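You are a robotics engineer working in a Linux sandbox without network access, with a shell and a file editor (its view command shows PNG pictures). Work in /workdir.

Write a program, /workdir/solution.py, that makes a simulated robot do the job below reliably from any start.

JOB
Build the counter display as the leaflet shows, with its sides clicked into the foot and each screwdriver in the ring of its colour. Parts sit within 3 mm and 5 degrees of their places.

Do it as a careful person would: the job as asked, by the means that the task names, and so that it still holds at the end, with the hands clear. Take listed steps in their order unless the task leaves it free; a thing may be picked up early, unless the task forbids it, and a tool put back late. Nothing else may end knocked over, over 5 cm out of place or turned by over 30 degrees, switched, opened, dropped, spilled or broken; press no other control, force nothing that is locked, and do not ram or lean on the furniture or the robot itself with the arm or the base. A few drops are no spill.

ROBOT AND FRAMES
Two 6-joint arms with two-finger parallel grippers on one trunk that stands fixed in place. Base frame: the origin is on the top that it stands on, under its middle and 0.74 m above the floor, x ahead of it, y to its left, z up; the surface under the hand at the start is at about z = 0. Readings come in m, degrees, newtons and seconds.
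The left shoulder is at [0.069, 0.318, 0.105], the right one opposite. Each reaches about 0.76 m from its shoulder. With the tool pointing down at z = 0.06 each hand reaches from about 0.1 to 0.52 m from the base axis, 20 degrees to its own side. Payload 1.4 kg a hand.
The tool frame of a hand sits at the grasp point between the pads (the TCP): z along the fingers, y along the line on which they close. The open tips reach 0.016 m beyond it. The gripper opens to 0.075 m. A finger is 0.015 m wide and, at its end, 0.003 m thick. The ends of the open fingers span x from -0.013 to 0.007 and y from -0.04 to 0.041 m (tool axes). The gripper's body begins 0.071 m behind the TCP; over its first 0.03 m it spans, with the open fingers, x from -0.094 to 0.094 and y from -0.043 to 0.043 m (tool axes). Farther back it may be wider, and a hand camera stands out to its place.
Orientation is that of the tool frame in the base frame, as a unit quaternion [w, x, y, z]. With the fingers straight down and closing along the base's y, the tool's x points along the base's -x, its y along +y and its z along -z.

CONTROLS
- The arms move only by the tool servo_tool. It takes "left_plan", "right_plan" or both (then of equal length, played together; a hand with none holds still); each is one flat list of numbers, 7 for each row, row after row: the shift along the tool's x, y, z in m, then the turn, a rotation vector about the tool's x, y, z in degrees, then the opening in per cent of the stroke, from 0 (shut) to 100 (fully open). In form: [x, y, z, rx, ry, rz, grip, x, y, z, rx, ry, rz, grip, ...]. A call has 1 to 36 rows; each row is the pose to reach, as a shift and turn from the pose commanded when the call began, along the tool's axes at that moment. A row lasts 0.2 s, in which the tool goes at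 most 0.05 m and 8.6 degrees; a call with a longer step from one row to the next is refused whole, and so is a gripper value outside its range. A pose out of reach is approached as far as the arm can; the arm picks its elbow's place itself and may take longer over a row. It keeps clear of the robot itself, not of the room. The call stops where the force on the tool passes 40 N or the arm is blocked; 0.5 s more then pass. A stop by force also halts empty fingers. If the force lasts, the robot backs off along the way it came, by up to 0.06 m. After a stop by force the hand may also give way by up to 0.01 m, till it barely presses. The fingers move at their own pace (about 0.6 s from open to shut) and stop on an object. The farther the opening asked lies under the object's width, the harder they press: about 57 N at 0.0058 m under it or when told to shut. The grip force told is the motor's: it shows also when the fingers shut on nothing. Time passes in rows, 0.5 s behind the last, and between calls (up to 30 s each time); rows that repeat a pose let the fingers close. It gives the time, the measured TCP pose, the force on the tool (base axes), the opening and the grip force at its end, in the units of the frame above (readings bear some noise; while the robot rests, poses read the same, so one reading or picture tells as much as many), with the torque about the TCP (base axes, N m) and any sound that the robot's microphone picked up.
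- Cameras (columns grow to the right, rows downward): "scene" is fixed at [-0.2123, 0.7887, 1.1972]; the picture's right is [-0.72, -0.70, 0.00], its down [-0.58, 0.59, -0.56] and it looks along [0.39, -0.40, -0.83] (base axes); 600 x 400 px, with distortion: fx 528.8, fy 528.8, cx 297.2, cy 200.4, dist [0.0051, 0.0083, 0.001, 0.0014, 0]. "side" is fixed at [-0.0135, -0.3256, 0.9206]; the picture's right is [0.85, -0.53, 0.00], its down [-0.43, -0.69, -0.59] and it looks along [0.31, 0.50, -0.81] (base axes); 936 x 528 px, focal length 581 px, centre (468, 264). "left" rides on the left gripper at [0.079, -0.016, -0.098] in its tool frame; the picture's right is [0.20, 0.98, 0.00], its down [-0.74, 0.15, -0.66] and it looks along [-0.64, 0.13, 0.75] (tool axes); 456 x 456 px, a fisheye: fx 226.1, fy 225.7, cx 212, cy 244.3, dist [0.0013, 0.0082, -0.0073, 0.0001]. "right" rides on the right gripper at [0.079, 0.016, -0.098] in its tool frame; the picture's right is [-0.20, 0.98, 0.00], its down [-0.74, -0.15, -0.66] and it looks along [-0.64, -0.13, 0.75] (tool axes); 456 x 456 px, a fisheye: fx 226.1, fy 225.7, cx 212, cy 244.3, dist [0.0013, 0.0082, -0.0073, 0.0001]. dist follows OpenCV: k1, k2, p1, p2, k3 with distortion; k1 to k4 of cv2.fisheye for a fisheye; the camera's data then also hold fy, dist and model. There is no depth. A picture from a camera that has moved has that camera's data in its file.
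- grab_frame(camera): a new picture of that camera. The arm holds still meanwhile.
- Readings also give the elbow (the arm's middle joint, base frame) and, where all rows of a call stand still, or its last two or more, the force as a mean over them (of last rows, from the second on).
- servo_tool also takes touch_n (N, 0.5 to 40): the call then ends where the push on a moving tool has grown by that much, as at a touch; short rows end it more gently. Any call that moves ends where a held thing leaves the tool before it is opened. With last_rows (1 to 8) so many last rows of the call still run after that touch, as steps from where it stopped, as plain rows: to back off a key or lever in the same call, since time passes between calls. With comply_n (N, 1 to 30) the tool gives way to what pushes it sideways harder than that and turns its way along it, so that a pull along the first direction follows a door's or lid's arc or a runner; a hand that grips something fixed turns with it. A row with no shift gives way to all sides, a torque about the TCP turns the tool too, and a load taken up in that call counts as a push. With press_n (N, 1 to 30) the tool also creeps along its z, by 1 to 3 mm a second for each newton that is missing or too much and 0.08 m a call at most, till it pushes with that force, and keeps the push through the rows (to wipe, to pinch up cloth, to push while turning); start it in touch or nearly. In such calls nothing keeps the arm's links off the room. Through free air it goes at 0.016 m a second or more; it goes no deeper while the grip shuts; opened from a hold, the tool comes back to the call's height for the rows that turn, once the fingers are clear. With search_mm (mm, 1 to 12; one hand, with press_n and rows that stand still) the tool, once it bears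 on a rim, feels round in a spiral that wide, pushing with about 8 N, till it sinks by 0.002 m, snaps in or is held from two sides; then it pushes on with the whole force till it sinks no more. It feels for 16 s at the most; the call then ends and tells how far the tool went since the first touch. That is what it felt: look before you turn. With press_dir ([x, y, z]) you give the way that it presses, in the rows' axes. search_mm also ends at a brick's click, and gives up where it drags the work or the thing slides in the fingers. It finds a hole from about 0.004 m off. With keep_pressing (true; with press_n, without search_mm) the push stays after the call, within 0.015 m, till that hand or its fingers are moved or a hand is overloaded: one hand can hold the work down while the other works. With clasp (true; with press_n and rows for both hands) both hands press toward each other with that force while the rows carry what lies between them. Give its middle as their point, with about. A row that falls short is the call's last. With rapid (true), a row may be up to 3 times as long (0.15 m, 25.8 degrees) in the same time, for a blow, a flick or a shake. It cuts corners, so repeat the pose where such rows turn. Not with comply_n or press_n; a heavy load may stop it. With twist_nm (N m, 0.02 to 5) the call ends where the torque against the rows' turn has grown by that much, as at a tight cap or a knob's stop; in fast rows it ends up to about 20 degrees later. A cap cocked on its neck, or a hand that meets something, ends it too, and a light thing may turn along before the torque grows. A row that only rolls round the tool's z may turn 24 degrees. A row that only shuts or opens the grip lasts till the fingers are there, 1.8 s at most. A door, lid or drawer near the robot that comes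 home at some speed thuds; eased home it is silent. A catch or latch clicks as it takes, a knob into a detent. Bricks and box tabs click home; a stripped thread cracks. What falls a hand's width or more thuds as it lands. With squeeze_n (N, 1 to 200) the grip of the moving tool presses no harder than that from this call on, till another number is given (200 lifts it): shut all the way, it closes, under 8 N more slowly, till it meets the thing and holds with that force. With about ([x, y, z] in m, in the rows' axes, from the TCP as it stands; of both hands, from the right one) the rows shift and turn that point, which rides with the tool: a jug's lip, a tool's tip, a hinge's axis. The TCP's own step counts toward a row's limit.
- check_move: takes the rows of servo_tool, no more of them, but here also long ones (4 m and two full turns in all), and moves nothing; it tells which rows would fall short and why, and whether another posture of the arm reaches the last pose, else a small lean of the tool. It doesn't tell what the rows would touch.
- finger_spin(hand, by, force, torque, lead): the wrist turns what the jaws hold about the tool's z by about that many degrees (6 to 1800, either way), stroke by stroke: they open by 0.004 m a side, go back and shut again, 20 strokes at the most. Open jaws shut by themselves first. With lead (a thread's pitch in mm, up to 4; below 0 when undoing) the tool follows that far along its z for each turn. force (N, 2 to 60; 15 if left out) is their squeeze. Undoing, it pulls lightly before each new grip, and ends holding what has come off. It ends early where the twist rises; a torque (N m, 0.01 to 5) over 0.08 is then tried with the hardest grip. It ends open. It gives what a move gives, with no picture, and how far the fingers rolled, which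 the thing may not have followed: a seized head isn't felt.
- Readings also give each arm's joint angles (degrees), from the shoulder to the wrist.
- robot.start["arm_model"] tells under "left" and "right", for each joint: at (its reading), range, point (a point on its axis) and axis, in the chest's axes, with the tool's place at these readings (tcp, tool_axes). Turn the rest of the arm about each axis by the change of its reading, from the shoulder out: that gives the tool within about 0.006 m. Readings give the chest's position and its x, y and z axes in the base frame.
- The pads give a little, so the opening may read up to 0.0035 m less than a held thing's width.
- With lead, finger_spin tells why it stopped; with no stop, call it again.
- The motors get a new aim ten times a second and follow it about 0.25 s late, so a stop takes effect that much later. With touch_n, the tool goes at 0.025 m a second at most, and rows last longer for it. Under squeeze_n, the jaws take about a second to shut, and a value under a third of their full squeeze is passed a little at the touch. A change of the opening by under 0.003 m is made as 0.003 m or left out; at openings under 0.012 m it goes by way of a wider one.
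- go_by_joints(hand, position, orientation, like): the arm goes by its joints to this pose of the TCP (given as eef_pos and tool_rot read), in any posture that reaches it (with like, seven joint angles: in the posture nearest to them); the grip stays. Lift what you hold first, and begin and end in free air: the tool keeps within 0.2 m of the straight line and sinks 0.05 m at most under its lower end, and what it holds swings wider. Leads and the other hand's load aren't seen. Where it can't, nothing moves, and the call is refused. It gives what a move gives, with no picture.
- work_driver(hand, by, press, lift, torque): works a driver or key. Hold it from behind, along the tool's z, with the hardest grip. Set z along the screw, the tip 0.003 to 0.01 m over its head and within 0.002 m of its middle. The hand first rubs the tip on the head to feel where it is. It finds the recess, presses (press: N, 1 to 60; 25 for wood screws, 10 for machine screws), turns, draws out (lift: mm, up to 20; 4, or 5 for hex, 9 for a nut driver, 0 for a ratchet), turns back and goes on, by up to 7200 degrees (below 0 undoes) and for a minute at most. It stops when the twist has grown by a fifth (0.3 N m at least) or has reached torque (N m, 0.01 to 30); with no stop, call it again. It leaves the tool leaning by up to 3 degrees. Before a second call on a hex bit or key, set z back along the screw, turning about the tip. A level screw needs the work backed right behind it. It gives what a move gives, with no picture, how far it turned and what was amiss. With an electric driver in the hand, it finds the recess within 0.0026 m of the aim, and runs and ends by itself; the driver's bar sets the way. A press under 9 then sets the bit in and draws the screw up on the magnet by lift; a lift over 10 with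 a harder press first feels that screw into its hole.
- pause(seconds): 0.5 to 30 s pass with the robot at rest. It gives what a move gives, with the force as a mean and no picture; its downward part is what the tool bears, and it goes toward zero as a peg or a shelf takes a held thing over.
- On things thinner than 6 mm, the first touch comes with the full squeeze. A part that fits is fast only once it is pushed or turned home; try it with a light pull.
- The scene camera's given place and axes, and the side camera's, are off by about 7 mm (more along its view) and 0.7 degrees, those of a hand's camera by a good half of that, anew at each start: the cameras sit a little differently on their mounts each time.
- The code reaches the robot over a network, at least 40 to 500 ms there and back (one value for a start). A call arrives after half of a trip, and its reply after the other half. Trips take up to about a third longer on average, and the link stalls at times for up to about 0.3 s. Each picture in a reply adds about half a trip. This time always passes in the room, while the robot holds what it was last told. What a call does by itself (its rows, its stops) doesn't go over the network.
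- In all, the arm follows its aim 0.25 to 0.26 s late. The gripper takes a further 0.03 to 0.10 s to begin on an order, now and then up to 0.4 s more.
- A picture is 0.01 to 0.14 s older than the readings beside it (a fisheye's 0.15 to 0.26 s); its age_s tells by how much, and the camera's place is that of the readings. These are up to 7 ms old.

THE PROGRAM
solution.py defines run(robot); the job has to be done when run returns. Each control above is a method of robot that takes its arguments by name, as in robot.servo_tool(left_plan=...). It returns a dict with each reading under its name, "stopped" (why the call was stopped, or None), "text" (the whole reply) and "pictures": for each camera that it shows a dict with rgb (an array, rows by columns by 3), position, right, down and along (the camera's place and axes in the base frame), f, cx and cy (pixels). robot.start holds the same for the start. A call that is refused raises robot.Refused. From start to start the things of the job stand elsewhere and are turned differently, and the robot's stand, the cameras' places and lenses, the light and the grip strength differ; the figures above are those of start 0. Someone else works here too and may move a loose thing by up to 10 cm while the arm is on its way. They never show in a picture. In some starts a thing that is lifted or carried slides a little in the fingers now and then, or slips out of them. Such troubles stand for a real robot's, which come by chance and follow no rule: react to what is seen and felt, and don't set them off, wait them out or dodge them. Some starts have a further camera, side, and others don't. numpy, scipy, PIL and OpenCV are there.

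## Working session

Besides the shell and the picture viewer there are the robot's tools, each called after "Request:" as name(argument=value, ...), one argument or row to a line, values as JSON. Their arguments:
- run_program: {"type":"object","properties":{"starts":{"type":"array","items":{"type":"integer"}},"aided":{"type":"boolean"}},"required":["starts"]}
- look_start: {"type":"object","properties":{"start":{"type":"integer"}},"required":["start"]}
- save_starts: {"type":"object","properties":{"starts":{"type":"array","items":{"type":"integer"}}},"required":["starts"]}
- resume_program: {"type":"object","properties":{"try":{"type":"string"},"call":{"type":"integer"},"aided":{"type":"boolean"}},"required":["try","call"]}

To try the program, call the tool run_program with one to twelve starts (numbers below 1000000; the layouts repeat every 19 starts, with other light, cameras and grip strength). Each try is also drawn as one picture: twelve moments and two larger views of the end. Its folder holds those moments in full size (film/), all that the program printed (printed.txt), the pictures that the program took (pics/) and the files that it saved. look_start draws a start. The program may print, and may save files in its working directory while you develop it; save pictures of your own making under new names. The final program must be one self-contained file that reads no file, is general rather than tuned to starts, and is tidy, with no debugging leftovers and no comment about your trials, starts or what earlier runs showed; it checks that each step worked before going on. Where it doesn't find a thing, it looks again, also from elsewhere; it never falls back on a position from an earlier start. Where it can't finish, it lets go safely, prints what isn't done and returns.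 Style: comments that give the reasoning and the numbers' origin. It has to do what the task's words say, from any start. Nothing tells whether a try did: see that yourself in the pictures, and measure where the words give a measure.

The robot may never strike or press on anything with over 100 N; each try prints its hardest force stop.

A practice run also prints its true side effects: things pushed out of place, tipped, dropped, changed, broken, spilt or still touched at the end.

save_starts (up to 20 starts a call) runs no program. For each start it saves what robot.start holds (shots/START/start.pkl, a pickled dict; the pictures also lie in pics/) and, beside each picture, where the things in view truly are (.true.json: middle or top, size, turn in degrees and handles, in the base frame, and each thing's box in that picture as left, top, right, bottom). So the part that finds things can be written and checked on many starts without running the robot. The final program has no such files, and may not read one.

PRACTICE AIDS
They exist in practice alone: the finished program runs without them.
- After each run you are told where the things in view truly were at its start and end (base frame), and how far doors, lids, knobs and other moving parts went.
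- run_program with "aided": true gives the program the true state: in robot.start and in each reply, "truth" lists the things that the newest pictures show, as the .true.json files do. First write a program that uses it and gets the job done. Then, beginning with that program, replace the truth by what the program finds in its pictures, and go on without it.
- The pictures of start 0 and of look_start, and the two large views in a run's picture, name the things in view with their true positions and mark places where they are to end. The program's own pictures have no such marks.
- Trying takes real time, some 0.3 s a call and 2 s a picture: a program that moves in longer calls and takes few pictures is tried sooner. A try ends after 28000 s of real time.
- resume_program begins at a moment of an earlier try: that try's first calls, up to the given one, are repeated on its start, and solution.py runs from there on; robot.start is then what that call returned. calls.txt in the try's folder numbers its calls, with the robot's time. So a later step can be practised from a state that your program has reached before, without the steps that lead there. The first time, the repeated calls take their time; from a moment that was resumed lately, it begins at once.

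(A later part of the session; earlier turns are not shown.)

View /workdir/runs/056_start113/film.png

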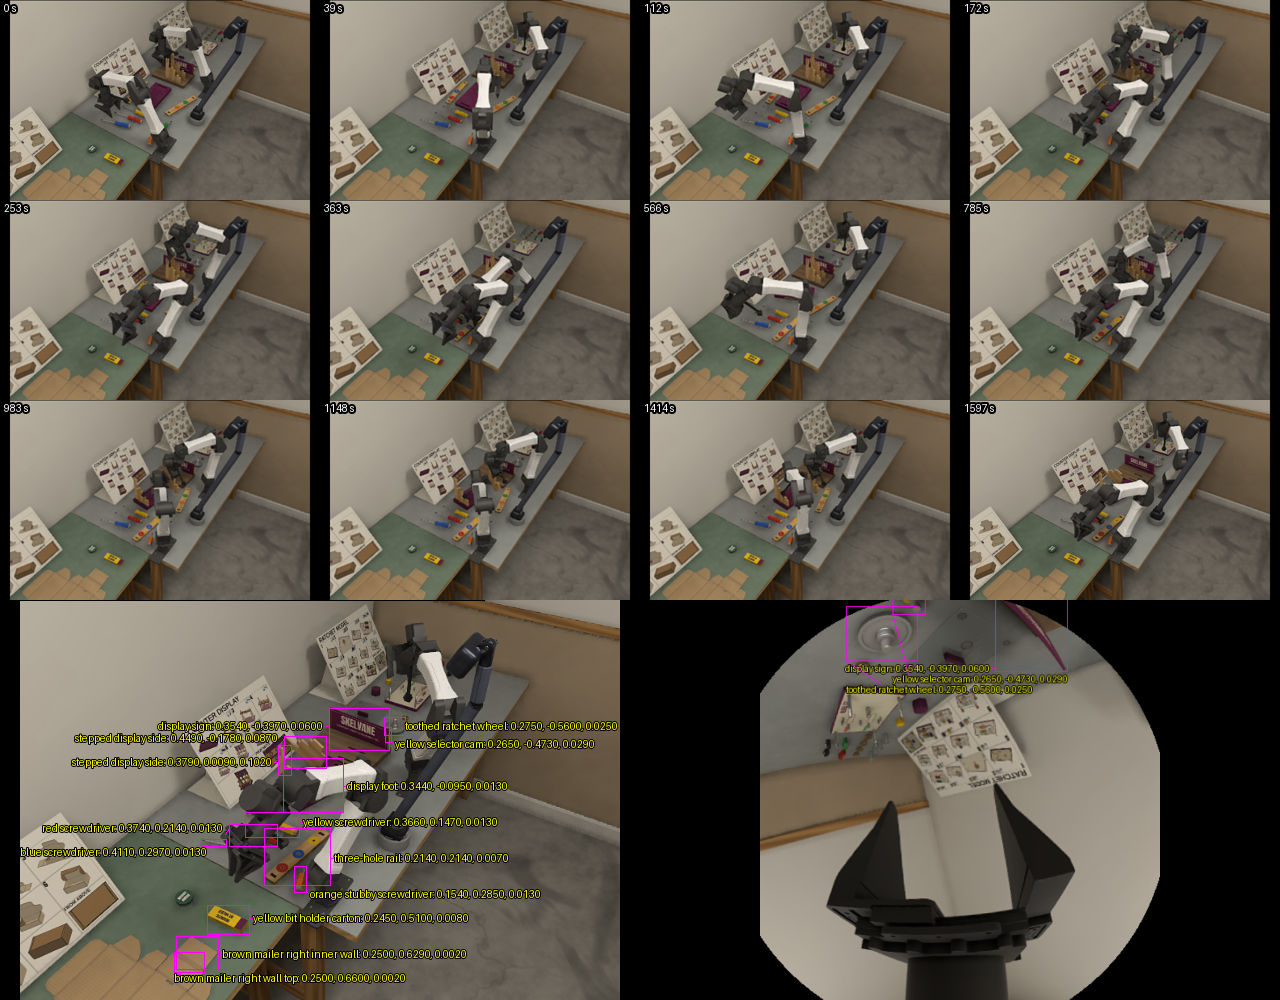

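```bash
cd /workdir; sed -n '1,/left \[/p' runs/056_start113/log.txt | cut -c1-200 | head -90
```

```text
  look 1 scene c5 t16 [ 0. -0.  0. -0. -0.  0.] 
  look 2 side c6 t16 [ 0. -0.  0.  0.  0. -0.] 
     found foot 1.05 [344. -38.   0.]
     found rest 1.38 [ 364. -318.   -0.]
     found leaflet 0.85 [456. -56.   0.]
  look 3 left c8 t24 [19.2  0.4 -3.7 -1.5 -6.5  0.9] foot:0.10/39 leaflet:0.89/31
     found leaflet 1.05 [475. -94.  -0.]
     found yellow 1.5 [334. 139.  12.]
     found blue 1.76 [408. 278.  13.]
     found red 1.71 [354. 203.  12.]
  look 4 left c10 t30 [-1.7 -0.9 -4.6 -1.3  0.1 -0.2] foot:0.09/76 leaflet:0.30/37 yellow:1.00/65 blue:0.96/51 red:0.99/62
     found foot 1.13 [278. -36.  -0.]
     found three 1.47 [408. -43.  -0.]
  look 5 left c13 t40 [-17.4 -11.8 -19.6   2.8   2.1  -0.2] rest:0.37/26 sign:0.03/27 first:0.25/17 second:0.15/30 foot:0.99/127 leaflet:0.88/39 three:0.92/112 yellow:0.94/48 blue:0.71/11 red:0.96/49
     found foot 1.65 [276. -40.  -0.]
     found leaflet 1.58 [454. -77.   0.]
     found two 1.31 [ 73. -32.   0.]
     found green 1.71 [ 95. 164.  13.]
  look 6 left c15 t49 [ 3.4  0.8  1.7  1.  -0.3 -0.8] leaflet:0.41/38 sign:0.04/11 first:0.02/54 second:0.00/29 foot:1.00/60 rest:0.62/13 three:0.90/98 yellow:1.00/40 blue:1.00/57 red:1.00/48
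  look 7 left c17 t56 [ 0.  0.  0.  0. -0. -0.] 
  look 8 left c19 t60 [ 0.  0.  0. -0. -0. -0.] 
  look 9 right c22 t68 [ -1.    3.3 -14.8  -4.7   3.6  -0.4] foot:0.16/158 rest:0.06/65 leaflet:0.19/53 first:0.23/85 three:0.02/133 second:0.39/82 yellow:0.45/36 blue:0.42/29 sign:0.55/74 red:0.55/31
     found leaflet 1.33 [577.   2.  -1.]
  look 10 right c24 t76 [-2.4  3.3  1.9  0.4 -0.1 -0.6] foot:0.06/96 rest:0.22/85 leaflet:0.37/56 first:0.45/125 second:0.45/123 three:0.00/165 yellow:0.30/19 blue:0.09/9 red:0.11/13 sign:0.56/73
     found foot 1.15 [346. -30.   0.]
     found three 1.57 [481.   1.   0.]
  look 11 right c27 t87 [ 0. -0.  0. -0.  0.  0.] foot:0.23/67 leaflet:0.18/12 three:0.27/28 two:0.04/109 yellow:0.16/50 blue:0.10/37 red:0.18/45 green:0.42/20
     found two 1.44 [148. -36.   0.]
  look 12 left c31 t104 [ 0.  0.  0.  0.  0. -0.] 
     found yellow 1.02 [317. 446.  12.]
  look 13 left c33 t112 [-0.5 -0.2  0.3 -0.1 -0.  -0.3] yellow:0.02/67 blue:0.81/40
  look 14 left c36 t121 [-0.1 -0.1 -1.6 -0.   0.1 -0.2] foot:0.16/117 leaflet:0.19/40 sign:0.00/11 first:0.02/67 second:0.00/36 three:0.02/98 two:0.00/37 yellow:0.18/62 rest:0.49/26 blue:0.92/36 red:0
     found foot 1.5 [277. -35.  -0.]
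     found leaflet 1.23 [454. -72.   0.]
     found three 1.57 [408. -38.  -0.]
     found yellow 1.74 [330. 143.  12.]
     found blue 1.72 [399. 286.  12.]
     found red 1.7 [349. 209.  12.]
  look 15 left c38 t131 [ 1.4 -0.7  0.1 -0.6 -0.1 -0.5] rest:0.35/30 sign:0.28/27 first:0.08/68 second:0.05/50 two:0.02/119 foot:1.00/149 leaflet:0.84/68 three:0.92/156 yellow:0.96/81
     found rest 1.42 [ 244. -316.    0.]
     found leaflet 1.45 [455. -71.   1.]
     found two 1.68 [ 74. -28.   0.]
  look 16 left c40 t140 [ 0.1 -2.9 -0.5 -0.5 -0.1  0. ] foot:1.00/114 rest:0.97/42 leaflet:0.98/17 sign:0.72/24 first:0.86/52 second:0.76/81 three:0.91/66 two:0.91/164 yellow:0.86/37 blue:0.86/30 red:
  look 17 right c44 t154 [ 0. -0. -0.  0. -0. -0.] foot:0.14/38 rest:0.11/40 leaflet:0.10/43 sign:0.10/63 first:0.03/105 second:0.31/106 three:0.34/94 yellow:0.26/19 blue:0.27/18 red:0.14/16
     found rest 1.14 [ 354. -334.   -0.]
     found leaflet 1.07 [498. -51.  -0.]
  look 18 right c46 t162 [-10.5  -6.1  -2.5   2.4  -0.5   1.7] foot:0.15/155 leaflet:0.30/37 three:0.04/125 two:0.00/82 yellow:0.39/42 blue:0.31/30 green:0.00/14 rest:0.85/64 sign:0.87/79 first:0.89/8
     found foot 1.3 [333. -39.  -0.]
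     found rest 1.3 [ 359. -321.    0.]
     found leaflet 1.37 [520. -42.   1.]
     found three 1.34 [465. -12.  -0.]
     found two 1.62 [130. -77.  -0.]
  look 19 right c48 t172 [-2.6  6.2 -7.6  0.5 -0.   0.4] leaflet:0.41/17 yellow:0.28/51 blue:0.30/39 red:0.36/48 green:0.00/6 foot:0.88/161 rest:0.93/44 sign:0.72/12 first:0.76/111 second:0.67/58 thre
     found foot 1.79 [332. -38.  -0.]
     found three 1.54 [464. -12.   0.]
     found yellow 1.71 [342. 148.  12.]
survey: not found: orange driver
  look 20 scene c55 t189 [ 3.9  0.7 -4.  -0.3 -0.4 -0.6] two:0.18/22 red:0.15/8 rest:0.85/19 leaflet:0.49/29 sign:0.83/38 first:0.79/43 second:0.83/47 three:0.98/7
     found rest 1.36 [ 360. -321.    0.]
     found leaflet 1.15 [520. -48.  -0.]
     found three 0.88 [483. -16.   0.]
  look 21 side c56 t189 [-2.8 -0.6  0.9  0.   0.   0.1] foot:0.21/49 rest:0.36/62 leaflet:0.26/35 first:0.28/47 blue:0.37/27 green:0.07/16 sign:0.47/49 second:0.50/38
     found foot 1.13 [368. -49.   0.]
     found leaflet 0.76 [487. -66.  -0.]
  look 22 left c58 t199 [-0.3  0.3  0.5  0.1  0.2 -0.1] foot:0.03/38 leaflet:0.37/26 three:0.00/78 yellow:0.29/35 blue:0.96/53 red:1.00/55
     found leaflet 1.07 [484. -85.   0.]
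     found yellow 1.48 [333. 144.  12.]
     found blue 1.75 [404. 286.  13.]
     found red 1.73 [352. 209.  12.]
  look 23 left c60 t206 [-0.1  0.6 -0.1 -0.  -0.3 -0.1] foot:0.11/78 three:0.00/97 leaflet:0.89/27 yellow:1.00/63 blue:0.97/51 red:1.00/62
     found foot 1.13 [279. -33.  -0.]
     found leaflet 1.08 [471. -76.   0.]
     found three 1.46 [410. -38.   0.]
  look 24 left c63 t217 [ 0.  -1.2 -0.6  0.2 -0.   0.2] rest:0.29/26 sign:0.05/27 first:0.13/17 second:0.11/28 two:0.00/115 foot:0.98/129 leaflet:0.82/39 three:0.90/112 yellow:0.93/48 blue:0.64/8 red:
     found foot 1.63 [278. -32.  -0.]
     found rest 1.44 [ 239. -313.    0.]
     found leaflet 1.57 [457. -72.   1.]
     found two 1.21 [ 74. -23.   0.]
     found green 1.65 [ 99. 172.  13.]
  look 25 left c65 t227 [ 1.7  1.2  0.5  0.3 -0.3 -0.1] leaflet:0.39/39 foot:1.00/58 rest:0.99/14 sign:1.00/7 three:0.90/97 yellow:1.00/40 blue:1.00/57 red:0.98/48
  look 26 left c67 t234 [ 0. -0. -0. -0. -0.  0.] 
  look 27 left c69 t238 [ 0. -0.  0.  0. -0. -0.] 
  look 28 right c72 t246 [ 0.3  0.5 -0.1  0.1 -0.   0.2] foot:0.14/165 rest:0.08/20 leaflet:0.04/54 sign:0.24/65 first:0.23/158 second:0.17/105 three:0.02/131 yellow:0.40/37 blue:0.30/32 red:0.54/32
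     found foot 1.3 [341. -39.   0.]
     found rest 1.18 [ 366. -323.    0.]
     found leaflet 1.33 [528. -43.   1.]
     found three 1.42 [473. -12.   0.]
  look 29 right c74 t253 [ 3.1  0.4  0.2  0.5 -0.5 -0.2] yellow:0.29/18 blue:0.12/7 red:0.33/11 foot:0.83/152 rest:0.79/90 leaflet:0.56/61 sign:0.74/79 first:0.85/138 second:0.74/132 three:0.86/146
     found foot 1.6 [339. -40.  -0.]
     found rest 1.41 [ 365. -323.    0.]
```

```bash
cd /workdir; ls; ls dev | head -150 | tr '\n' ' '; wc -l src/*; cat dev/build.sh
```

```text
__pycache__
dev
pics
runs
shots
solution.py
src
start0
v
base0.py build.sh col.py debug.py e1.py e2.py e3.py e4.py e5.py e6.py ed.py fing.py k0.py lg.sh lib.py m1.py m2.py m3.py m4.py m5.py m6.py m7.py m8.py plot.py s1.py s2.py s3.py sheet.py t1.py t10.py t11.py t12.py t13.py t14.py t15.py t16.py t17.py t18.py t2.py t20.py t21.py t22.py t23.py t24.py t3.py t30.py t31.py t32.py t33.py t34.py t35.py t4.py t40.py t41.py t42.py t43.py t44.py t45.py t46.py t47.py t5.py t50.py t51.py t52.py t53.py t54.py t55.py t56.py t57.py t58.py t59.py t6.py t60.py t61.py t62.py t63.py t64.py t7.py t70.py t71.py t72.py t73.py t74.py t8.py t80.py t81.py t82.py t83.py t9.py t90.py t91.py t92.py t93.py t94.py t95.py t96.py t97.py t98.py t99.py tl.py vis0.py x0.py x1.py x2.py x20.py x21.py x22.py x3.py x30.py x4.py x7.py x8.py x9.py    185 src/a_geometry.py
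   270 src/b_shapes.py
   689 src/c_vision.py
   139 src/d_planner.py
   193 src/e_robot.py
   337 src/f_grasps.py
   220 src/g_handling.py
   422 src/h_job.py
  2455 total
#!/bin/bash
# usage: build.sh [main.py]  -> solution.py with debug hooks; no argument: final
cd /workdir
python3 - "$@" <<'P'
import glob,sys
s='\n\n'.join(open(f).read() for f in sorted(glob.glob('src/*.py')))
if len(sys.argv)>1: s+=open('dev/debug.py').read()+'\n'+open(sys.argv[1]).read()
exec(compile(s,'solution.py','exec'),{});open('solution.py','w').write(s)
P
```

```bash
cd /workdir; cat src/c_vision.py
```

```text
# ---------------------------------------------------------------------------------------------
# Pictures
# ---------------------------------------------------------------------------------------------

# ln(red / green) and ln(blue / green) of each material once the table is made grey, the share of
# that which is left where the surface shines, and the scatter.
COLOURS = {PURPLE: (0.95, 0.62, 0.4, 0.16), WOOD: (0.27, -0.45, 0.65, 0.1), RED: (1.4, -0.3, 0.55, 0.2),
           BLUE: (-0.55, 0.72, 0.5, 0.17), YELLOW: (0.25, -1.8, 0.47, 0.17), GREEN: (-0.9, -0.68, 0.55, 0.18),
           ORANGE: (0.75, -0.85, 0.7, 0.13), PAPER: (0.05, -0.08, 0.0, 0.1)}


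def chroma(rgb):
    logs = np.log(rgb + 3)   # the 3 counts keep the grain of dark pixels from looking like colour
    return logs[..., ::2] - logs[..., 1:2]


def sample(image, pixels):
    """Interpolated values at pixels (rows x columns x 2)."""
    return cv2.remap(image, pixels.astype(np.float32), None, cv2.INTER_LINEAR, borderMode=cv2.BORDER_REPLICATE)


def hidden(eye, points, boxes):
    """Which points lie behind one of the boxes (a stack of poses, and half sizes)."""
    poses, half = boxes
    local = inverse(poses)
    start = carry(local, eye)[:, None].astype(np.float32)
    way = carry(local, points).astype(np.float32) - start
    way[way == 0] = 1e-9
    middle, reach = -start / way, np.abs(half[:, None].astype(np.float32) / way)
    enter, leave = (middle - reach).max(-1), (middle + reach).min(-1)
    return ((enter < leave) & (enter < 1) & (enter > 0)).any(0)


class Picture:
    def __init__(self, camera, data):
        self.camera, self.data = camera, data
        self.fisheye = data.get("model") == "fisheye"
        self.rgb = data["rgb"].astype(np.float32)
        self.tones = np.sqrt(self.rgb)   # evens out the grain between light and dark
        self.maps = {}

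    def pixels(self, local):
        """Where points in the camera's axes are drawn."""
        data, k = self.data, self.data.get("dist", np.zeros(5))
        x, y, z = np.moveaxis(local, -1, 0)
        if self.fisheye:
            radius = np.hypot(x, y) + 1e-12
            angle = np.minimum(np.arctan2(radius, z), 1.4)
            scale = angle * np.polyval([*k[3::-1], 1], angle * angle) / radius
            x, y = x * scale, y * scale
        else:
            x, y = np.clip([x, y] / np.maximum(z, 1e-3), -2, 2)
            square = x * x + y * y
            scale = np.polyval([k[4], k[1], k[0], 1], square)
            x, y = (x * scale + 2 * k[2] * x * y + k[3] * (square + 2 * x * x),
                    y * scale + 2 * k[3] * x * y + k[2] * (square + 2 * y * y))
        return np.stack([data["f"] * x + data["cx"], data.get("fy", data["f"]) * y + data["cy"]], -1)

    def within(self, pixels, margin=3):
        size = np.array(self.rgb.shape[1::-1])
        inside = ((pixels > margin) & (pixels < size - 1 - margin)).all(-1)
        if self.fisheye:   # the corners beyond the lens's circle are black
            inside &= np.linalg.norm(pixels - size / 2, axis=-1) < 0.52 * size[0] - margin
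        return inside

    def balance(self, eye):
        """Takes the colour cast off: the table, gathered over this camera's pictures, is grey."""
        table = np.stack(grid(np.arange(0.05, 0.5, 0.02), np.arange(-0.4, 0.5, 0.02), 0.0), -1)
        pixels = self.pixels(carry(inverse(eye), table))
        smooth = cv2.GaussianBlur(self.rgb, (0, 0), 0.6)
        seen = sample(smooth, pixels[None])[0][self.within(pixels)]
        greys = chroma(seen)[(np.abs(chroma(seen)).max(-1) < 0.25) & (seen.min(-1) > 55)]
        self.camera.greys = np.vstack([self.camera.greys, greys])[:3000]
        self.chroma = chroma(smooth) - np.median(self.camera.greys, 0).astype(np.float32)
        self.light = smooth.max(-1)

    def likeness(self, colour):
        """How well each pixel fits the material: 0 to 1."""
        if colour not in self.maps:
            grey = ramp(np.abs(self.chroma).max(-1), 0.45, 0.25)
            if colour == BLACK:
                value = grey * ramp(self.light, 90, 60)
            elif colour == STEEL:
                value = grey
            else:
                a, b, faded, scatter = COLOURS[colour]
                share = np.clip(self.chroma @ np.float32([a, b]) / (a * a + b * b), faded, 1.3)
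                miss = np.hypot(self.chroma[..., 0] - share * a, self.chroma[..., 1] - share * b)
                value = ramp(miss, 1.6 * scatter, 0.7 * scatter)
                if colour == PAPER:
                    value = value * ramp(self.light / np.median(self.light[self.light > 55]), 1.05, 1.3)
            self.maps[colour] = value.astype(np.float32)
        return self.maps[colour]

    def probe(self, shape, poses, eye, boxes):
        """For each pose of a stack: how much of the shape's colours the picture shows (-1 to 1),
        and the share of its probes that are in view."""
        pixels = self.pixels(carry(inverse(eye) @ poses, shape.probes[:, :3]))
        seen = self.within(pixels) & (sample(self.blocked(eye, boxes), pixels) < 0.5)
        total, share = np.zeros((2, len(poses)))
        colours, signs = shape.probes[:, 3:].T
        wanted = np.unique(colours[signs > 0])
        for colour in wanted:
            values = sample(self.likeness(int(colour)), pixels)
            inner, outer = (colours == colour) & (signs > 0), (colours == colour) & (signs < 0)
            total += ((2 * values - 1) * seen)[:, inner].mean(1)
            share += seen[:, inner].mean(1)
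            if outer.any():
                total -= (values * seen)[:, outer].mean(1)
        return total / len(wanted), share / len(wanted)

    def blocked(self, eye, boxes):
        """A mask of what the arms cover."""
        if "arms" not in self.maps:
            mask = np.zeros(self.rgb.shape[:2], np.float32)
            spread = np.stack(grid(*[np.linspace(-1, 1, 4)] * 3), -1)
            for pose, half in zip(*boxes):
                local = carry(inverse(eye) @ pose, spread * half)
                if (local[:, 2] > 0.02).sum() > 8:
                    cv2.fillConvexPoly(mask, cv2.convexHull(self.pixels(local[local[:, 2] > 0.02]).astype(np.int32)), 1)
            self.maps["arms"] = mask
        return self.maps["arms"]

    def trace(self, pixels, normals, reach, colours, kinds):
        """Looks along each normal, `reach` pixels either way, for the edge that is expected there.
        Gives how far out it lies and how clear it is (0 to 1)."""
        steps = np.arange(-np.ceil(reach.max()) - 3, np.ceil(reach.max()) + 3.1, 0.5)
        lines = pixels[:, None] + steps[:, None] * normals[:, None]
        along = (normals[:, ::-1] * [1, -1])[:, None]
        tones = sum(sample(self.tones, lines + k * along) for k in (-0.8, 0, 0.8)) / 3
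        change = cv2.GaussianBlur(tones[:, 2:] - tones[:, :-2], (5, 1), 1.0)[:, 4:-4]
        contrast = np.linalg.norm(change, axis=-1)
        like = np.zeros(lines.shape[:2], np.float32)
        for colour in np.unique(colours):
            like[colours == colour] = sample(self.likeness(int(colour)), lines[colours == colour])
        inner = np.maximum(like[:, 2:-8], like[:, :-10] * 0.8)
        outer = np.minimum(like[:, 8:-2], like[:, 10:])
        kind, darker = kinds[:, None], change.sum(-1) < 0
        fits = np.select([kind == RIM, kind == OPENING, colours[:, None] == STEEL],
                         [0.7 * np.maximum(inner, outer) * (0.4 + 0.6 * np.minimum(inner, outer)), inner * darker, 0.7],
                         inner * (1 - 0.55 * outer))
        peak = np.zeros_like(fits, bool)
        peak[:, 1:-1] = (contrast[:, 1:-1] >= contrast[:, :-2]) & (contrast[:, 1:-1] > contrast[:, 2:])
        steps = steps[5:-5]
        clear = peak * fits * ramp(contrast, 0.12, 0.4) * (0.6 + 0.4 * ramp(contrast, 0.4, 2.0))
        clear = clear * (np.abs(steps) <= reach[:, None])
        best = np.clip((clear * np.exp(-0.7 * (steps / reach[:, None]) ** 2)).argmax(1), 1, len(steps) - 2)
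        rows = np.arange(len(best))
        before, at, after = (contrast[rows, best + k] for k in (-1, 0, 1))
        fine = np.clip(0.5 * (before - after) / np.minimum(before - 2 * at + after, -1e-6), -0.5, 0.5)
        return steps[best] + 0.5 * fine, clear[rows, best]


# ---------------------------------------------------------------------------------------------
# What is known of the room. One Kalman filter holds the things, the cameras and the arms' own
# errors, so that each picture of any thing also tells where the hand truly is.
# ---------------------------------------------------------------------------------------------

SLOP = spread(1.2, 0.3)   # how far a hand lies from where the model of its arm's errors puts it


class Node:
    """A camera or a thing: its pose in its parent's axes (or the base's), known only roughly."""

    def __init__(self, world, name, parent=None, pose=None, shape=None, sigma=np.zeros(6)):
        self.world, self.name, self.parent, self.pose, self.shape = world, name, parent, pose, shape
        self.span = world.allot(self, sigma)
        self.greys = np.zeros((1, 2))
        self.lost = None   # where it last was, while it is missing
        self.tried = []    # the arms and holds with which it was reached for

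    def place(self):
        own = self.pose @ from_step(self.world.trial[self.span][:6])
        return self.parent.place() @ own if self.parent else own

    def slope(self):
        """The node's step in base axes for each of the filter's unknowns."""
        out = self.parent.slope() if self.parent else np.zeros((6, len(self.world.trial)))
        out[:, self.span] += adjoint(self.place())
        return out

    def commit(self):
        if self.pose is not None:
            self.pose = self.pose @ from_step(self.world.trial[self.span][:6])

    def loosen(self, sigma, about=np.eye(4)):
        """Allows for an unseen move about a frame given in the node's axes."""
        span, root = slice(self.span.start, self.span.start + 6), adjoint(about) * sigma
        self.world.cover[span, span] += root @ root.T

    def reset(self, parent, pose, sigma):
        self.parent, self.pose, self.lost = parent, pose, None
        self.world.cover[self.span] = self.world.cover[:, self.span] = 0
        self.loosen(sigma)

    def attach(self, parent):
        """Gives the node another parent; its place and what is known of it stay."""
        place, change = self.place(), np.eye(len(self.world.trial))
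        change[self.span] = adjoint(inverse(place)) @ (self.slope() - (parent.slope() if parent else 0))
        self.world.cover = change @ self.world.cover @ change.T
        self.parent, self.pose = parent, inverse(parent.place()) @ place if parent else place

    def turn_over(self, symmetry):
        """Swaps the pose for one that looks the same."""
        change = np.eye(len(self.world.trial))
        change[self.span, self.span] = adjoint(inverse(symmetry))
        self.pose, self.world.cover = self.pose @ symmetry, change @ self.world.cover @ change.T

    def settle(self, stance, sigma):
        """Takes it as measured that the thing rests in this stance: at that height and level."""
        self.attach(None)
        world, frame = self.world, self.place() @ inverse(stance)
        level = shift(*frame[:2, 3]) @ turn(2, heading(frame[:3, 0]))
        rows = (adjoint(inverse(level)) @ self.slope())[2:5] / sigma[2:5, None]
        gain = np.linalg.solve(rows @ world.cover @ rows.T + np.eye(3), rows @ world.cover).T
        world.trial = -gain @ (to_step(inverse(level) @ frame)[2:5] / sigma[2:5])
        world.commit(world.cover - gain @ rows @ world.cover)

    def lose(self, fallen=False):
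        """Marks the thing as missing. Unless it has fallen, its old place stays out of bounds."""
        self.lost = self.place()
        if fallen:
            self.parent = self.pose = None

    def distance(self, points):
        """How far each point lies from the thing's boxes."""
        local = carry(inverse(self.place()), points)[..., None, :] - self.shape.boxes[:, 0]
        return box_distance(local, self.shape.boxes[:, 1]).min(-1)

    def pose_in(self, ancestor):
        return np.eye(4) if self is ancestor else self.parent.pose_in(ancestor) @ self.pose

    def root(self):
        return self.parent.root() if self.parent else self

    def rides(self, other):
        return self is other or (self.parent is not None and self.parent.rides(other))


class Arm(Node):
    """The tool's true pose. Behind a small leftover step (the node's own pose), the unknowns are
    each joint's zero error, each joint's sag per N m, and a step of the whole arm."""

    def __init__(self, world, hand, start):
        sigma = np.r_[SLOP, np.radians([1, 1, 1, 3, 3, 3]), np.radians([0, 0.1, 0.2, 0.6, 0.6, 0.6]), spread(5, 0.5)]
        super().__init__(world, hand, None, np.eye(4), None, sigma)
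        self.errors = np.r_[np.zeros(6), np.radians([0, 0.05, 0.15, 0.4, 0.6, 0.6]), np.zeros(6)]
        self.base = shift(0.06, 0.3 if hand == "left" else -0.3, 0.1051)
        # Pointing down, the tips are off by millimetres though the angles are off by degrees: the
        # arm's step largely undoes the zero errors there.
        usual = self.base @ shift(0.3, 0, -0.05) @ DOWN
        axes, tie = joint_axes(self.base, solve_joints(self.base, usual)[0]), np.eye(len(sigma))
        tie[18:21, 6:12] = -(axes[:3] + np.cross(axes[3:].T, usual[:3, 3]).T)
        world.cover[self.span, self.span] = (tie * sigma) @ (tie * sigma).T
        self.read_joints = None
        self.note(start)
        self.aim = self.read
        # Only the mount is taken from a picture's data: its place and the tool's reading are about
        # 1 mm apart, so mixing the two would spoil every aim.
        self.camera = Node(world, hand, self, inverse(self.read) @ camera_pose(start["pictures"][hand]), sigma=spread(3, 0.3))

    def note(self, reply):
        """Takes a new reading. The farther the joints went, the less of the leftover step stays."""
        w, x, y, z = reply[self.name + "_tool_rot"]
        self.read, self.width = shift(*reply[self.name + "_eef_pos"]), reply[self.name + "_width"]
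        self.read[:3, :3] = Rotation.from_quat([x, y, z, w]).as_matrix()
        joints = solve_joints(self.base, self.read)[0]
        if self.read_joints is not None:
            self.slacken(np.exp(-np.linalg.norm(joints - self.read_joints) / 40))
        self.read_joints = joints

    def slacken(self, keep):
        own = slice(self.span.start, self.span.start + 6)
        self.pose = from_step(keep * to_step(self.pose))
        self.world.cover[own] *= keep
        self.world.cover[:, own] *= keep
        self.loosen(SLOP * np.sqrt(1 - keep ** 2))

    def truth(self, read_joints):
        """The base and joint angles that put a faultless arm's tool where this one's truly is."""
        zero, sag, step = (self.errors + self.world.trial[self.span][6:]).reshape(3, 6)
        return self.base @ from_step(step), read_joints + np.degrees(zero + sag * weight_torques(read_joints))
< truncated lines 283-422 >
..., sigma=spread((6, 6, 10), 0.6))
                        for name, data in start["pictures"].items()}
        shapes = {"foot": foot_shape(), "rest": rest_shape(), "leaflet": leaflet_shape(), "sign": sign_shape()}
        shapes.update(dict.fromkeys(("first side", "second side"), side_shape()))
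        shapes.update({name: rail_shape(rings) for name, rings in RINGS.items()})
        shapes.update({name: driver_shape(colour, colour in RINGS["two-hole rail"]) for name, colour in DRIVERS.items()})
        self.things = {name: Node(self, name, shape=shape) for name, shape in shapes.items()}

    def allot(self, node, sigma):
        span = slice(len(self.trial), len(self.trial) + len(sigma))
        self.nodes.append(node)
        self.trial = np.zeros(span.stop)
        self.cover = np.pad(self.cover, (0, len(sigma)))
        self.cover[span, span] = np.diag(sigma ** 2)
        return span

    def known(self):
        return [thing for thing in self.things.values() if thing.root().pose is not None]

    def boxes(self):
        return gather([(thing.place(), thing.shape.boxes, thing.shape.shrink) for thing in self.known()])

    def arm_boxes(self):
        return join(*(arm.boxes() for arm in self.arms.values()))

    def picture(self, name, data):
        picture = Picture(self.cameras[name], data)
        picture.balance(picture.camera.place())
        return picture

    def commit(self, cover):
        for node in self.nodes:
            node.commit()
        self.trial, self.cover = np.zeros(len(self.trial)), (cover + cover.T) / 2

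    def save(self):
        return [dict(vars(node)) for node in self.nodes], self.cover.copy()

    def restore(self, saved):
        for node, fields in zip(self.nodes, saved[0]):
            vars(node).update(fields)
        self.trial, self.cover = np.zeros(len(self.trial)), saved[1].copy()

    def sights(self, picture, things):
        eye = picture.camera.place()
        boxes = join(self.arm_boxes(), self.boxes()) if things else None
        sights = [Sight(picture, thing, thing.shape, eye, boxes) for thing in things]
        return [sight for sight in sights if sight.worth.sum() > 6]

    def fit(self, picture, choose, limits):
        """Moves the trial state till the edges agree, with ever shorter searches. `choose` gives the
        sights for the present state. Gives them and the new covariance; commit makes both last."""
        camera, cover, sights = picture.camera, self.cover, []
        for k, limit in enumerate(limits):
            sights = choose() if k % 2 == 0 else sights
            if not sights:
                break
            slopes = [sight.thing.slope() - camera.slope() for sight in sights]
            eye = camera.place()
            for sight, slope in zip(sights, slopes):
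                sight.measure(eye, slope @ (0.5 ** (2 * k) * self.cover + cover) @ slope.T / (1 + (k == 0)), limit)
            for _ in range(2):
                eye = camera.place()
                rows, misses = zip(*(sight.equations(eye) for sight in sights))
                rows = np.vstack([row @ slope for row, slope in zip(rows, slopes)])
                gain = np.linalg.solve(rows @ self.cover @ rows.T + np.eye(len(rows)), rows @ self.cover).T
                self.trial = gain @ (np.concatenate(misses) + rows @ self.trial)
            cover = self.cover - gain @ rows @ self.cover
        return sights, cover

    def fit_fingers(self, picture):
        """The open fingers show how the camera sits on the hand. A fit can lock on to one finger
        alone, so it is begun anew from other mounts till it bears out both."""
        camera, arm = picture.camera, picture.camera.parent
        shape = finger_shape(arm.width)
        others = self.rng.multivariate_normal(np.zeros(6), 2 * self.cover[camera.span, camera.span], 15)
        for begin in (np.zeros(6), *others):
            self.trial[camera.span] = begin
            sights, cover = self.fit(picture, lambda: [Sight(picture, arm, shape, camera.place(), None)], (14, 9, 6, 4, 3, 2, 2))
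            if sights[0].support > 0.85:
                self.commit(cover)
                return
            self.trial = np.zeros(len(self.trial))

    def blur(self, picture, things):
        """By about how many pixels the things as a whole may be off in the picture."""
        eye = picture.camera.place()
        middle = np.mean([thing.place()[:3, 3] for thing in things], 0)
        slope = adjoint(shift(*-middle)) @ (np.mean([thing.slope() for thing in things], 0) - picture.camera.slope())
        off = np.sqrt(np.trace(slope[:3] @ self.cover @ slope[:3].T))
        return picture.data["f"] * off / max(np.linalg.norm(middle - eye[:3, 3]), 0.2)

    def aim(self, picture, things):
        """Where edges could be mixed up, first tries many poses of the camera against the things' colours."""
        camera, boxes = picture.camera, self.arm_boxes()
        places = [thing.place() for thing in things]
        slope = adjoint(inverse(camera.place())) @ (camera.slope() - np.mean([t.slope() for t in things], 0))
        prior = slope @ self.cover @ slope.T + np.diag(spread(0.1, 0.01) ** 2)
        eye, mean, cover = camera.place(), np.zeros(6), 2 * prior
        for count in (1500, 500, 300, 300):
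            steps = self.rng.multivariate_normal(mean, cover, count, method="cholesky")
            change = eye @ inverse(eye @ from_step(steps))
            score = -0.01 * (steps @ np.linalg.inv(prior) * steps).sum(1)
            for thing, place in zip(things, places):
                value, seen = picture.probe(thing.shape, change @ place, eye, boxes)
                score += value + seen
            best = steps[np.argsort(-score)[:15]]
            mean, cover = best.mean(0), np.cov(best.T) + 0.1 * cover
        self.trial = self.cover @ slope.T @ np.linalg.solve(prior, mean)

    def guess(self, picture, shape, stance, low, high):
        """Where on the table, between two corners, the picture's colours fit a shape that rests in
        this stance. Gives the best few poses with their scores."""
        eye, boxes, rng = picture.camera.place(), self.arm_boxes(), self.rng
        inner = shape.probes[shape.probes[:, 4] > 0]
        places = []
        for probe in rng.choice(inner, 12):
            point = carry(stance, probe[:3])
            spots = np.c_[rng.uniform(np.subtract(low, 0.1), np.add(high, 0.1), (30000, 2)), np.full(30000, point[2])]
            pixels = picture.pixels(carry(inverse(eye), spots))
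            spots = spots[picture.within(pixels) & (sample(picture.likeness(int(probe[3])), pixels[None])[0] > 0.5)]
            if len(spots):
                yaws = rng.uniform(-180, 180, 900)
                places.append(np.c_[(rng.choice(spots, 900) - carry(turn(2, yaws), point))[:, :2], yaws])
        if not places:
            return []

        def poses(rows):
            return shift(rows[:, 0], rows[:, 1]) @ turn(2, rows[:, 2]) @ stance

        def score(rows):
            value, seen = picture.probe(shape, poses(rows), eye, boxes)
            return np.where(((rows[:, :2] > low) & (rows[:, :2] < high)).all(1), value / (seen + 0.25), -1)

        places = np.vstack(places)
        scores, starts = score(places), []
        for _ in range(12):
            starts.append(places[scores.argmax()])
            apart = places - starts[-1]
            scores[(np.hypot(*apart[:, :2].T) < 0.025) & (np.abs(wrap(apart[:, 2])) < 20)] = -2
        best = np.array(starts)
        for scale in (1, 0.6, 0.35, 0.2):
            tries = best[:, None] + rng.normal(size=(len(best), 100, 3)) * np.multiply([0.009, 0.009, 6], scale)
            order = np.argsort(-score(tries.reshape(-1, 3)).reshape(len(best), -1), 1)[:, :5, None]
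            best = np.take_along_axis(tries, order, 1).mean(1)
        scores, found = score(best), []
        for k in np.argsort(-scores):
            if scores[k] > max(0.25, 0.75 * scores.max()) and all(
                    np.hypot(*(best[k] - best[j])[:2]) > 0.008 or abs(wrap(best[k, 2] - best[j, 2])) > 8 for j in found):
                found.append(k)
        return [(poses(best[[k]])[0], scores[k]) for k in found[:4]]

    def members(self, thing):
        return [other for other in self.things.values() if other.rides(thing)]

    def colours(self, picture, thing, place):
        """A shape with the probes of a thing and of all that stands on it, less those that they
        would hide from each other at about this place."""
        members, shape = self.members(thing), Shape()
        if len(members) == 1:
            return thing.shape
        eye = carry(inverse(place), picture.camera.place()[:3, 3])
        for member in members:
            probes = member.shape.probes
            points = carry(member.pose_in(thing), probes[:, :3])
            others = gather([(other.pose_in(thing), other.shape.boxes, 0) for other in members if other is not member])
            # Where a colour must not be, what stands behind counts as well.
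            clear = ~hidden(eye, points + (points - eye) * (probes[:, 4:] < 0), others)
            shape.probes = np.vstack([shape.probes, np.c_[points, probes[:, 3:]][clear]])
        return shape

    def find(self, picture, thing, low, high, mark=0):
        """Looks for a thing that rests on the table or in the rest. It counts as found where its
        colours fit and most of its edges are there. Gives the new mark, if that beats the old one."""
        camera, before, members = picture.camera, self.save(), self.members(thing)
        best, last = before, shift(*camera.place()[:2, 3]) if thing.pose is None else thing.place()
        reversible = thing.name == "foot" or (thing.name == "rest" and self.things["sign"] not in members)
        for stance, sigma in thing.shape.stances:
            for pose, score in self.guess(picture, self.colours(picture, thing, last), stance, low, high):
                if self.taken(thing, pose):
                    continue
                if reversible and pose[:3, 0] @ last[:3, 0] < 0:   # it looks alike from both ends
                    pose = pose @ turn(2, 180)
                # The guess shares the camera's error, which may be far more than its own.
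                thing.reset(camera, inverse(camera.place()) @ pose, np.zeros(6))
                thing.loosen(spread((5, 5, 10), (3, 3, 4)), inverse(stance))
                thing.settle(stance, sigma)
                sights, cover = self.fit(picture, lambda: self.sights(picture, members), (8, 6, 4, 3, 2, 2))
                self.commit(cover)
                support = borne_out(sights, thing)
                if support > thing.shape.proof - 0.1 * (len(members) > 1):
                    new = score + support * (0.5 + 0.5 * max(sight.share for sight in sights))
                    best, mark = (self.save(), new) if new > mark else (best, mark)
                self.restore(before)
        self.restore(best)
        return mark

    def find_near(self, picture, thing, sights):
        """Checks whether a thing on the table fits better somewhere near by, where someone may have put it."""
        place = thing.place()
        value, seen = picture.probe(self.colours(picture, thing, place), place[None], picture.camera.place(), self.arm_boxes())
        share = max((sight.share for sight in sights if sight.thing.rides(thing)), default=0)
        mark = max(value[0] / (seen[0] + 0.25) + borne_out(sights, thing) * (0.5 + 0.5 * share) + 0.2, 0.9)
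        return self.find(picture, thing, place[:2, 3] - 0.14, place[:2, 3] + 0.14, mark) > mark

    def rivals(self, sights, sigma, about):
        """Other poses of a thing, as steps about a frame in its axes, at which its colours fit
        all these sights about as well or better."""
        frames = [inverse(sight.picture.camera.place()) @ sight.thing.place() @ about for sight in sights]

        def poses(steps):
            return [frame @ from_step(steps * sigma) @ inverse(about) for frame in frames]

        def score(steps):
            contrast = sum(sight.contrast(pose) for sight, pose in zip(sights, poses(steps)))
            return contrast / sum(sight.worth.sum() for sight in sights) - 0.001 * (steps ** 2).sum(1)

        def apart(steps, step):
            """By how many pixels the poses differ."""
            pixels = np.concatenate([sight.picture.pixels(carry(pose, sight.points[::len(sight.points) // 12 + 1]))
                                     for sight, pose in zip(sights, poses(np.vstack([step, steps])))], 1)
            return np.linalg.norm(pixels[1:] - pixels[0], axis=-1).max(1)

        steps = self.rng.normal(size=(1500, 6)) * self.rng.uniform(0.3, 3, (1500, 1))
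        scores, found = score(steps), np.zeros((1, 6))
        least = 0.9 * score(found)[0]
        for _ in range(5):
            step = steps[scores.argmax()]
            scores[apart(steps, step) < 7] = -1
            for scale in (0.6, 0.4, 0.2):
                near = step + scale * self.rng.normal(size=(80, 6))
                step = near[np.argsort(-score(near))[:5]].mean(0)
            if score(step[None])[0] > least and apart(found, step).min() > 2:
                found = np.vstack([found, step])
        return found[1:] * sigma

    def refit(self, sights, sigma, about):
        """For a thing that may have moved farther than its edges are searched for: moves it to a
        rival pose if the pictures bear that out much better. Gives whether it did."""
        thing, before = sights[0].thing, self.save()

        def mark(step):
            thing.pose, total = thing.pose @ about @ from_step(step) @ inverse(about), 0
            thing.loosen(sigma / 2, about)
            for picture in (sight.picture for sight in sights[::-1]):
                new, cover = self.fit(picture, lambda: self.sights(picture, [thing]), (6, 4, 3, 2))
                self.commit(cover)
                total += sum(sight.support ** 3 * sight.worth.sum() * (sight.support > 0.4) for sight in new)
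            state = self.save()
            self.restore(before)
            return total, state

        best, state = max(map(mark, self.rivals(sights, sigma, about)), key=lambda pair: pair[0], default=(0, None))
        if not best or best < 1.3 * mark(np.zeros(6))[0]:
            return False
        self.restore(state)
        return True

    def taken(self, thing, pose):
        """Whether the thing would lie inside another one there."""
        middle = carry(pose, thing.shape.boxes[:, 0].mean(0))
        return any(other.distance(middle) < 0.003 for other in self.known() if not other.rides(thing))

    def fill_rest(self):
        """Puts the panels where they stand at first. They make the rest easier to find, and tell its ends apart."""
        for name, pose in IN_REST.items():
            part = self.things[name]
            part.reset(self.things["rest"], pose, np.maximum(part.shape.stances[0][1], spread(0.7, 0.4)))
```

```bash
cd /workdir; sed -n 280,425p src/c_vision.py
```

```text
        """The base and joint angles that put a faultless arm's tool where this one's truly is."""
        zero, sag, step = (self.errors + self.world.trial[self.span][6:]).reshape(3, 6)
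        return self.base @ from_step(step), read_joints + np.degrees(zero + sag * weight_torques(read_joints))

    def tool(self, read_joints):
        return link_poses(*self.truth(read_joints))[-1] @ super().place()

    def place(self):
        return self.tool(self.read_joints)

    def links(self, read_joints):
        """The links as they stand between the fixed shoulder and the tool's true pose."""
        tool = self.tool(read_joints)
        return [*link_poses(self.base, solve_joints(self.base, tool)[0])[:-1], tool]

    def room(self, read_joints):
        """Degrees to the nearest limit: the commands end at the read angles, the joints at their true ones."""
        return np.minimum(joint_room(read_joints), solve_joints(self.base, self.tool(read_joints))[1])

    def solve(self, tool):
        """The joint readings at which the tool truly has this pose, and their room to the limits."""
        read = true = solve_joints(self.truth(self.read_joints)[0], tool @ inverse(self.pose))[0]
        for _ in range(2):
            read = read + true - self.truth(read)[1]
        return read, np.minimum(joint_room(read), solve_joints(self.base, tool)[1])

    def slope(self):
        base, joints = self.truth(self.read_joints)
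        axes, out = joint_axes(base, joints), np.zeros((6, len(self.world.trial)))
        out[:, self.span] = np.c_[adjoint(self.place()), axes, axes * weight_torques(self.read_joints), adjoint(base)]
        return out

    def commit(self):
        super().commit()
        self.errors = self.errors + self.world.trial[self.span][6:]

    def boxes(self, joints=None):
        links = self.links(self.read_joints if joints is None else joints)
        return gather([(pose, boxes, 0) for pose, boxes in zip(links, arm_boxes(self.width))])


def camera_pose(data):
    out = shift(*data["position"])
    out[:3, :3] = Rotation.from_matrix(np.c_[data["right"], data["down"], data["along"]]).as_matrix()
    return out


def gather(items):
    """Poses and half sizes of all boxes, from (pose, boxes, shrink) triples."""
    return (np.concatenate([pose @ shift(*boxes[:, 0].T) for pose, boxes, _ in items]),
            np.concatenate([np.maximum(boxes[:, 1] - shrink, 1e-5) for _, boxes, shrink in items]))


def join(*boxes):
    return tuple(np.concatenate(part) for part in zip(*boxes))


class Sight:
    """The edges of one thing that a picture should show, and how the picture bears them out."""

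    def __init__(self, picture, thing, shape, eye, boxes):
        self.picture, self.thing = picture, thing
        relative = inverse(eye) @ thing.place()
        edges = shape.edges
        toward = unit(inverse(relative)[:3, 3] - edges[:, :3])
        # Edge-on, a board's edges lie so close that they get mixed up, which feigns a move within its plane.
        self.edge_on = shape.flat and np.abs(toward[:, 0]).mean() < 0.25
        first, second = (edges[:, 6:9] * toward).sum(1), (edges[:, 9:12] * toward).sum(1)
        kinds, rim = edges[:, 13].copy(), edges[:, 13] == RIM
        outline = rim & (first * second < 0)
        crease = rim & (np.minimum(first, second) > 0.15) & ((edges[:, 6:9] * edges[:, 9:12]).sum(1) < 0.3)
        kinds[outline] = OUTLINE
        keep = (kinds == OUTLINE) | crease | (~rim & (first > 0.2))
        # Round a hole the colour lies outside, so `away` always leads off the colour.
        away = edges[:, 9:12] + edges[:, 6:9] * rim[:, None] * np.where(outline, 1, -1)[:, None]
        local = carry(relative, edges[:, :3])
        pixels = picture.pixels(local)
        tangent = (picture.pixels(local + 1e-4 * edges[:, 3:6] @ relative[:3, :3].T) - pixels) / 1e-4
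        length = np.linalg.norm(tangent, axis=1)
        facing = keep.sum()
        keep &= picture.within(pixels, 5) & (local[:, 2] > 0.01) & (length > 1e-3)
        if boxes is not None and keep.any():
            keep[keep] = ~hidden(eye[:3, 3], carry(eye, local[keep]), boxes)
        normals = unit(tangent[:, ::-1] * [1, -1])
        side = picture.pixels(local + 1e-4 * away @ relative[:3, :3].T) - pixels
        self.normals = (normals * np.sign((normals * side).sum(1))[:, None])[keep]
        self.points, self.colours, self.kinds = edges[keep, :3], edges[keep, 12], kinds[keep]
        # Samples closer than about 4 pixels share their grain, so together they count as one.
        self.worth = np.minimum(length[keep] * 3.5 * MM / 4, 1)
        self.share, self.support = keep.sum() / max(facing, 1), 0.0

    def project(self, eye):
        """Pixels, and their shift along the normals for a step of the thing in base axes."""
        points = carry(self.thing.place(), self.points)
        local = carry(inverse(eye), points)
        pixels = self.picture.pixels(local)
        moved = self.picture.pixels(local + 1e-5 * eye[:3, None, :3])
        gradient = ((moved - pixels) * self.normals).sum(-1).T / 1e-5
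        return pixels, np.c_[gradient, np.cross(points, gradient)]

    def contrast(self, poses):
        """For each pose of the thing in the camera's axes: how much more of its colours lies just
        inside its edges than just outside."""
        pixels, out = self.picture.pixels(carry(poses, self.points)), np.zeros(len(poses))
        for colour in np.unique(self.colours[self.kinds != RIM]):
            own, like = (self.colours == colour) & (self.kinds != RIM), self.picture.likeness(int(colour))
            for step in (1.5 * self.normals[own], 5 * self.normals[own]):
                out += (sample(like, pixels[:, own] - step) - sample(like, pixels[:, own] + step)) @ self.worth[own]
        return out / 2

    def measure(self, eye, cover, limit):
        pixels, rows = self.project(eye)
        self.reach = np.clip(2.5 * np.sqrt(((rows @ cover) * rows).sum(1) + 0.6), 2, limit)
        offsets, self.clear = self.picture.trace(pixels, self.normals, self.reach, self.colours, self.kinds)
        self.found = pixels + offsets[:, None] * self.normals
        self.support = (self.worth * (np.abs(offsets) < 1.2) * (self.clear > 0.2)).sum() / self.worth.sum()

    def equations(self, eye):
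        """Six equations of unit noise for the thing's step against the camera."""
        pixels, rows = self.project(eye)
        miss = ((self.found - pixels) * self.normals).sum(1)
        noise = self.reach / 4
        weights = self.worth * self.clear / (noise ** 2 + miss ** 2)
        weights = weights / (1 + (weights * noise ** 2).sum() / 150)   # errors of the shape don't average out
        reduced = np.linalg.qr(np.vstack([np.c_[rows, miss] * np.sqrt(weights)[:, None], np.zeros((7, 7))]), "r")
        return reduced[:6, :6], reduced[:6, 6]


def borne_out(sights, thing):
    """The support (see Sight) for a thing together with all that stands on it."""
    own = [sight for sight in sights if sight.thing.rides(thing)]
    return sum(sight.support * sight.worth.sum() for sight in own) / (sum(sight.worth.sum() for sight in own) + 1e-9)


class World:
    def __init__(self, start):
        self.nodes, self.trial, self.cover = [], np.zeros(0), np.zeros((0, 0))
        self.rng = np.random.default_rng(0)
        self.breadth = (0.0, 0.0)   # the y of the job's outermost things
        self.arms = {hand: Arm(self, hand, start) for hand in HANDS}
        # The fixed cameras are off by about 7 mm, more along their view, and 0.7 degrees.
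        self.cameras = {name: self.arms[name].camera if name in HANDS else
                        Node(self, name, None, camera_pose(data), sigma=spread((6, 6, 10), 0.6))
                        for name, data in start["pictures"].items()}
        shapes = {"foot": foot_shape(), "rest": rest_shape(), "leaflet": leaflet_shape(), "sign": sign_shape()}
        shapes.update(dict.fromkeys(("first side", "second side"), side_shape()))
```

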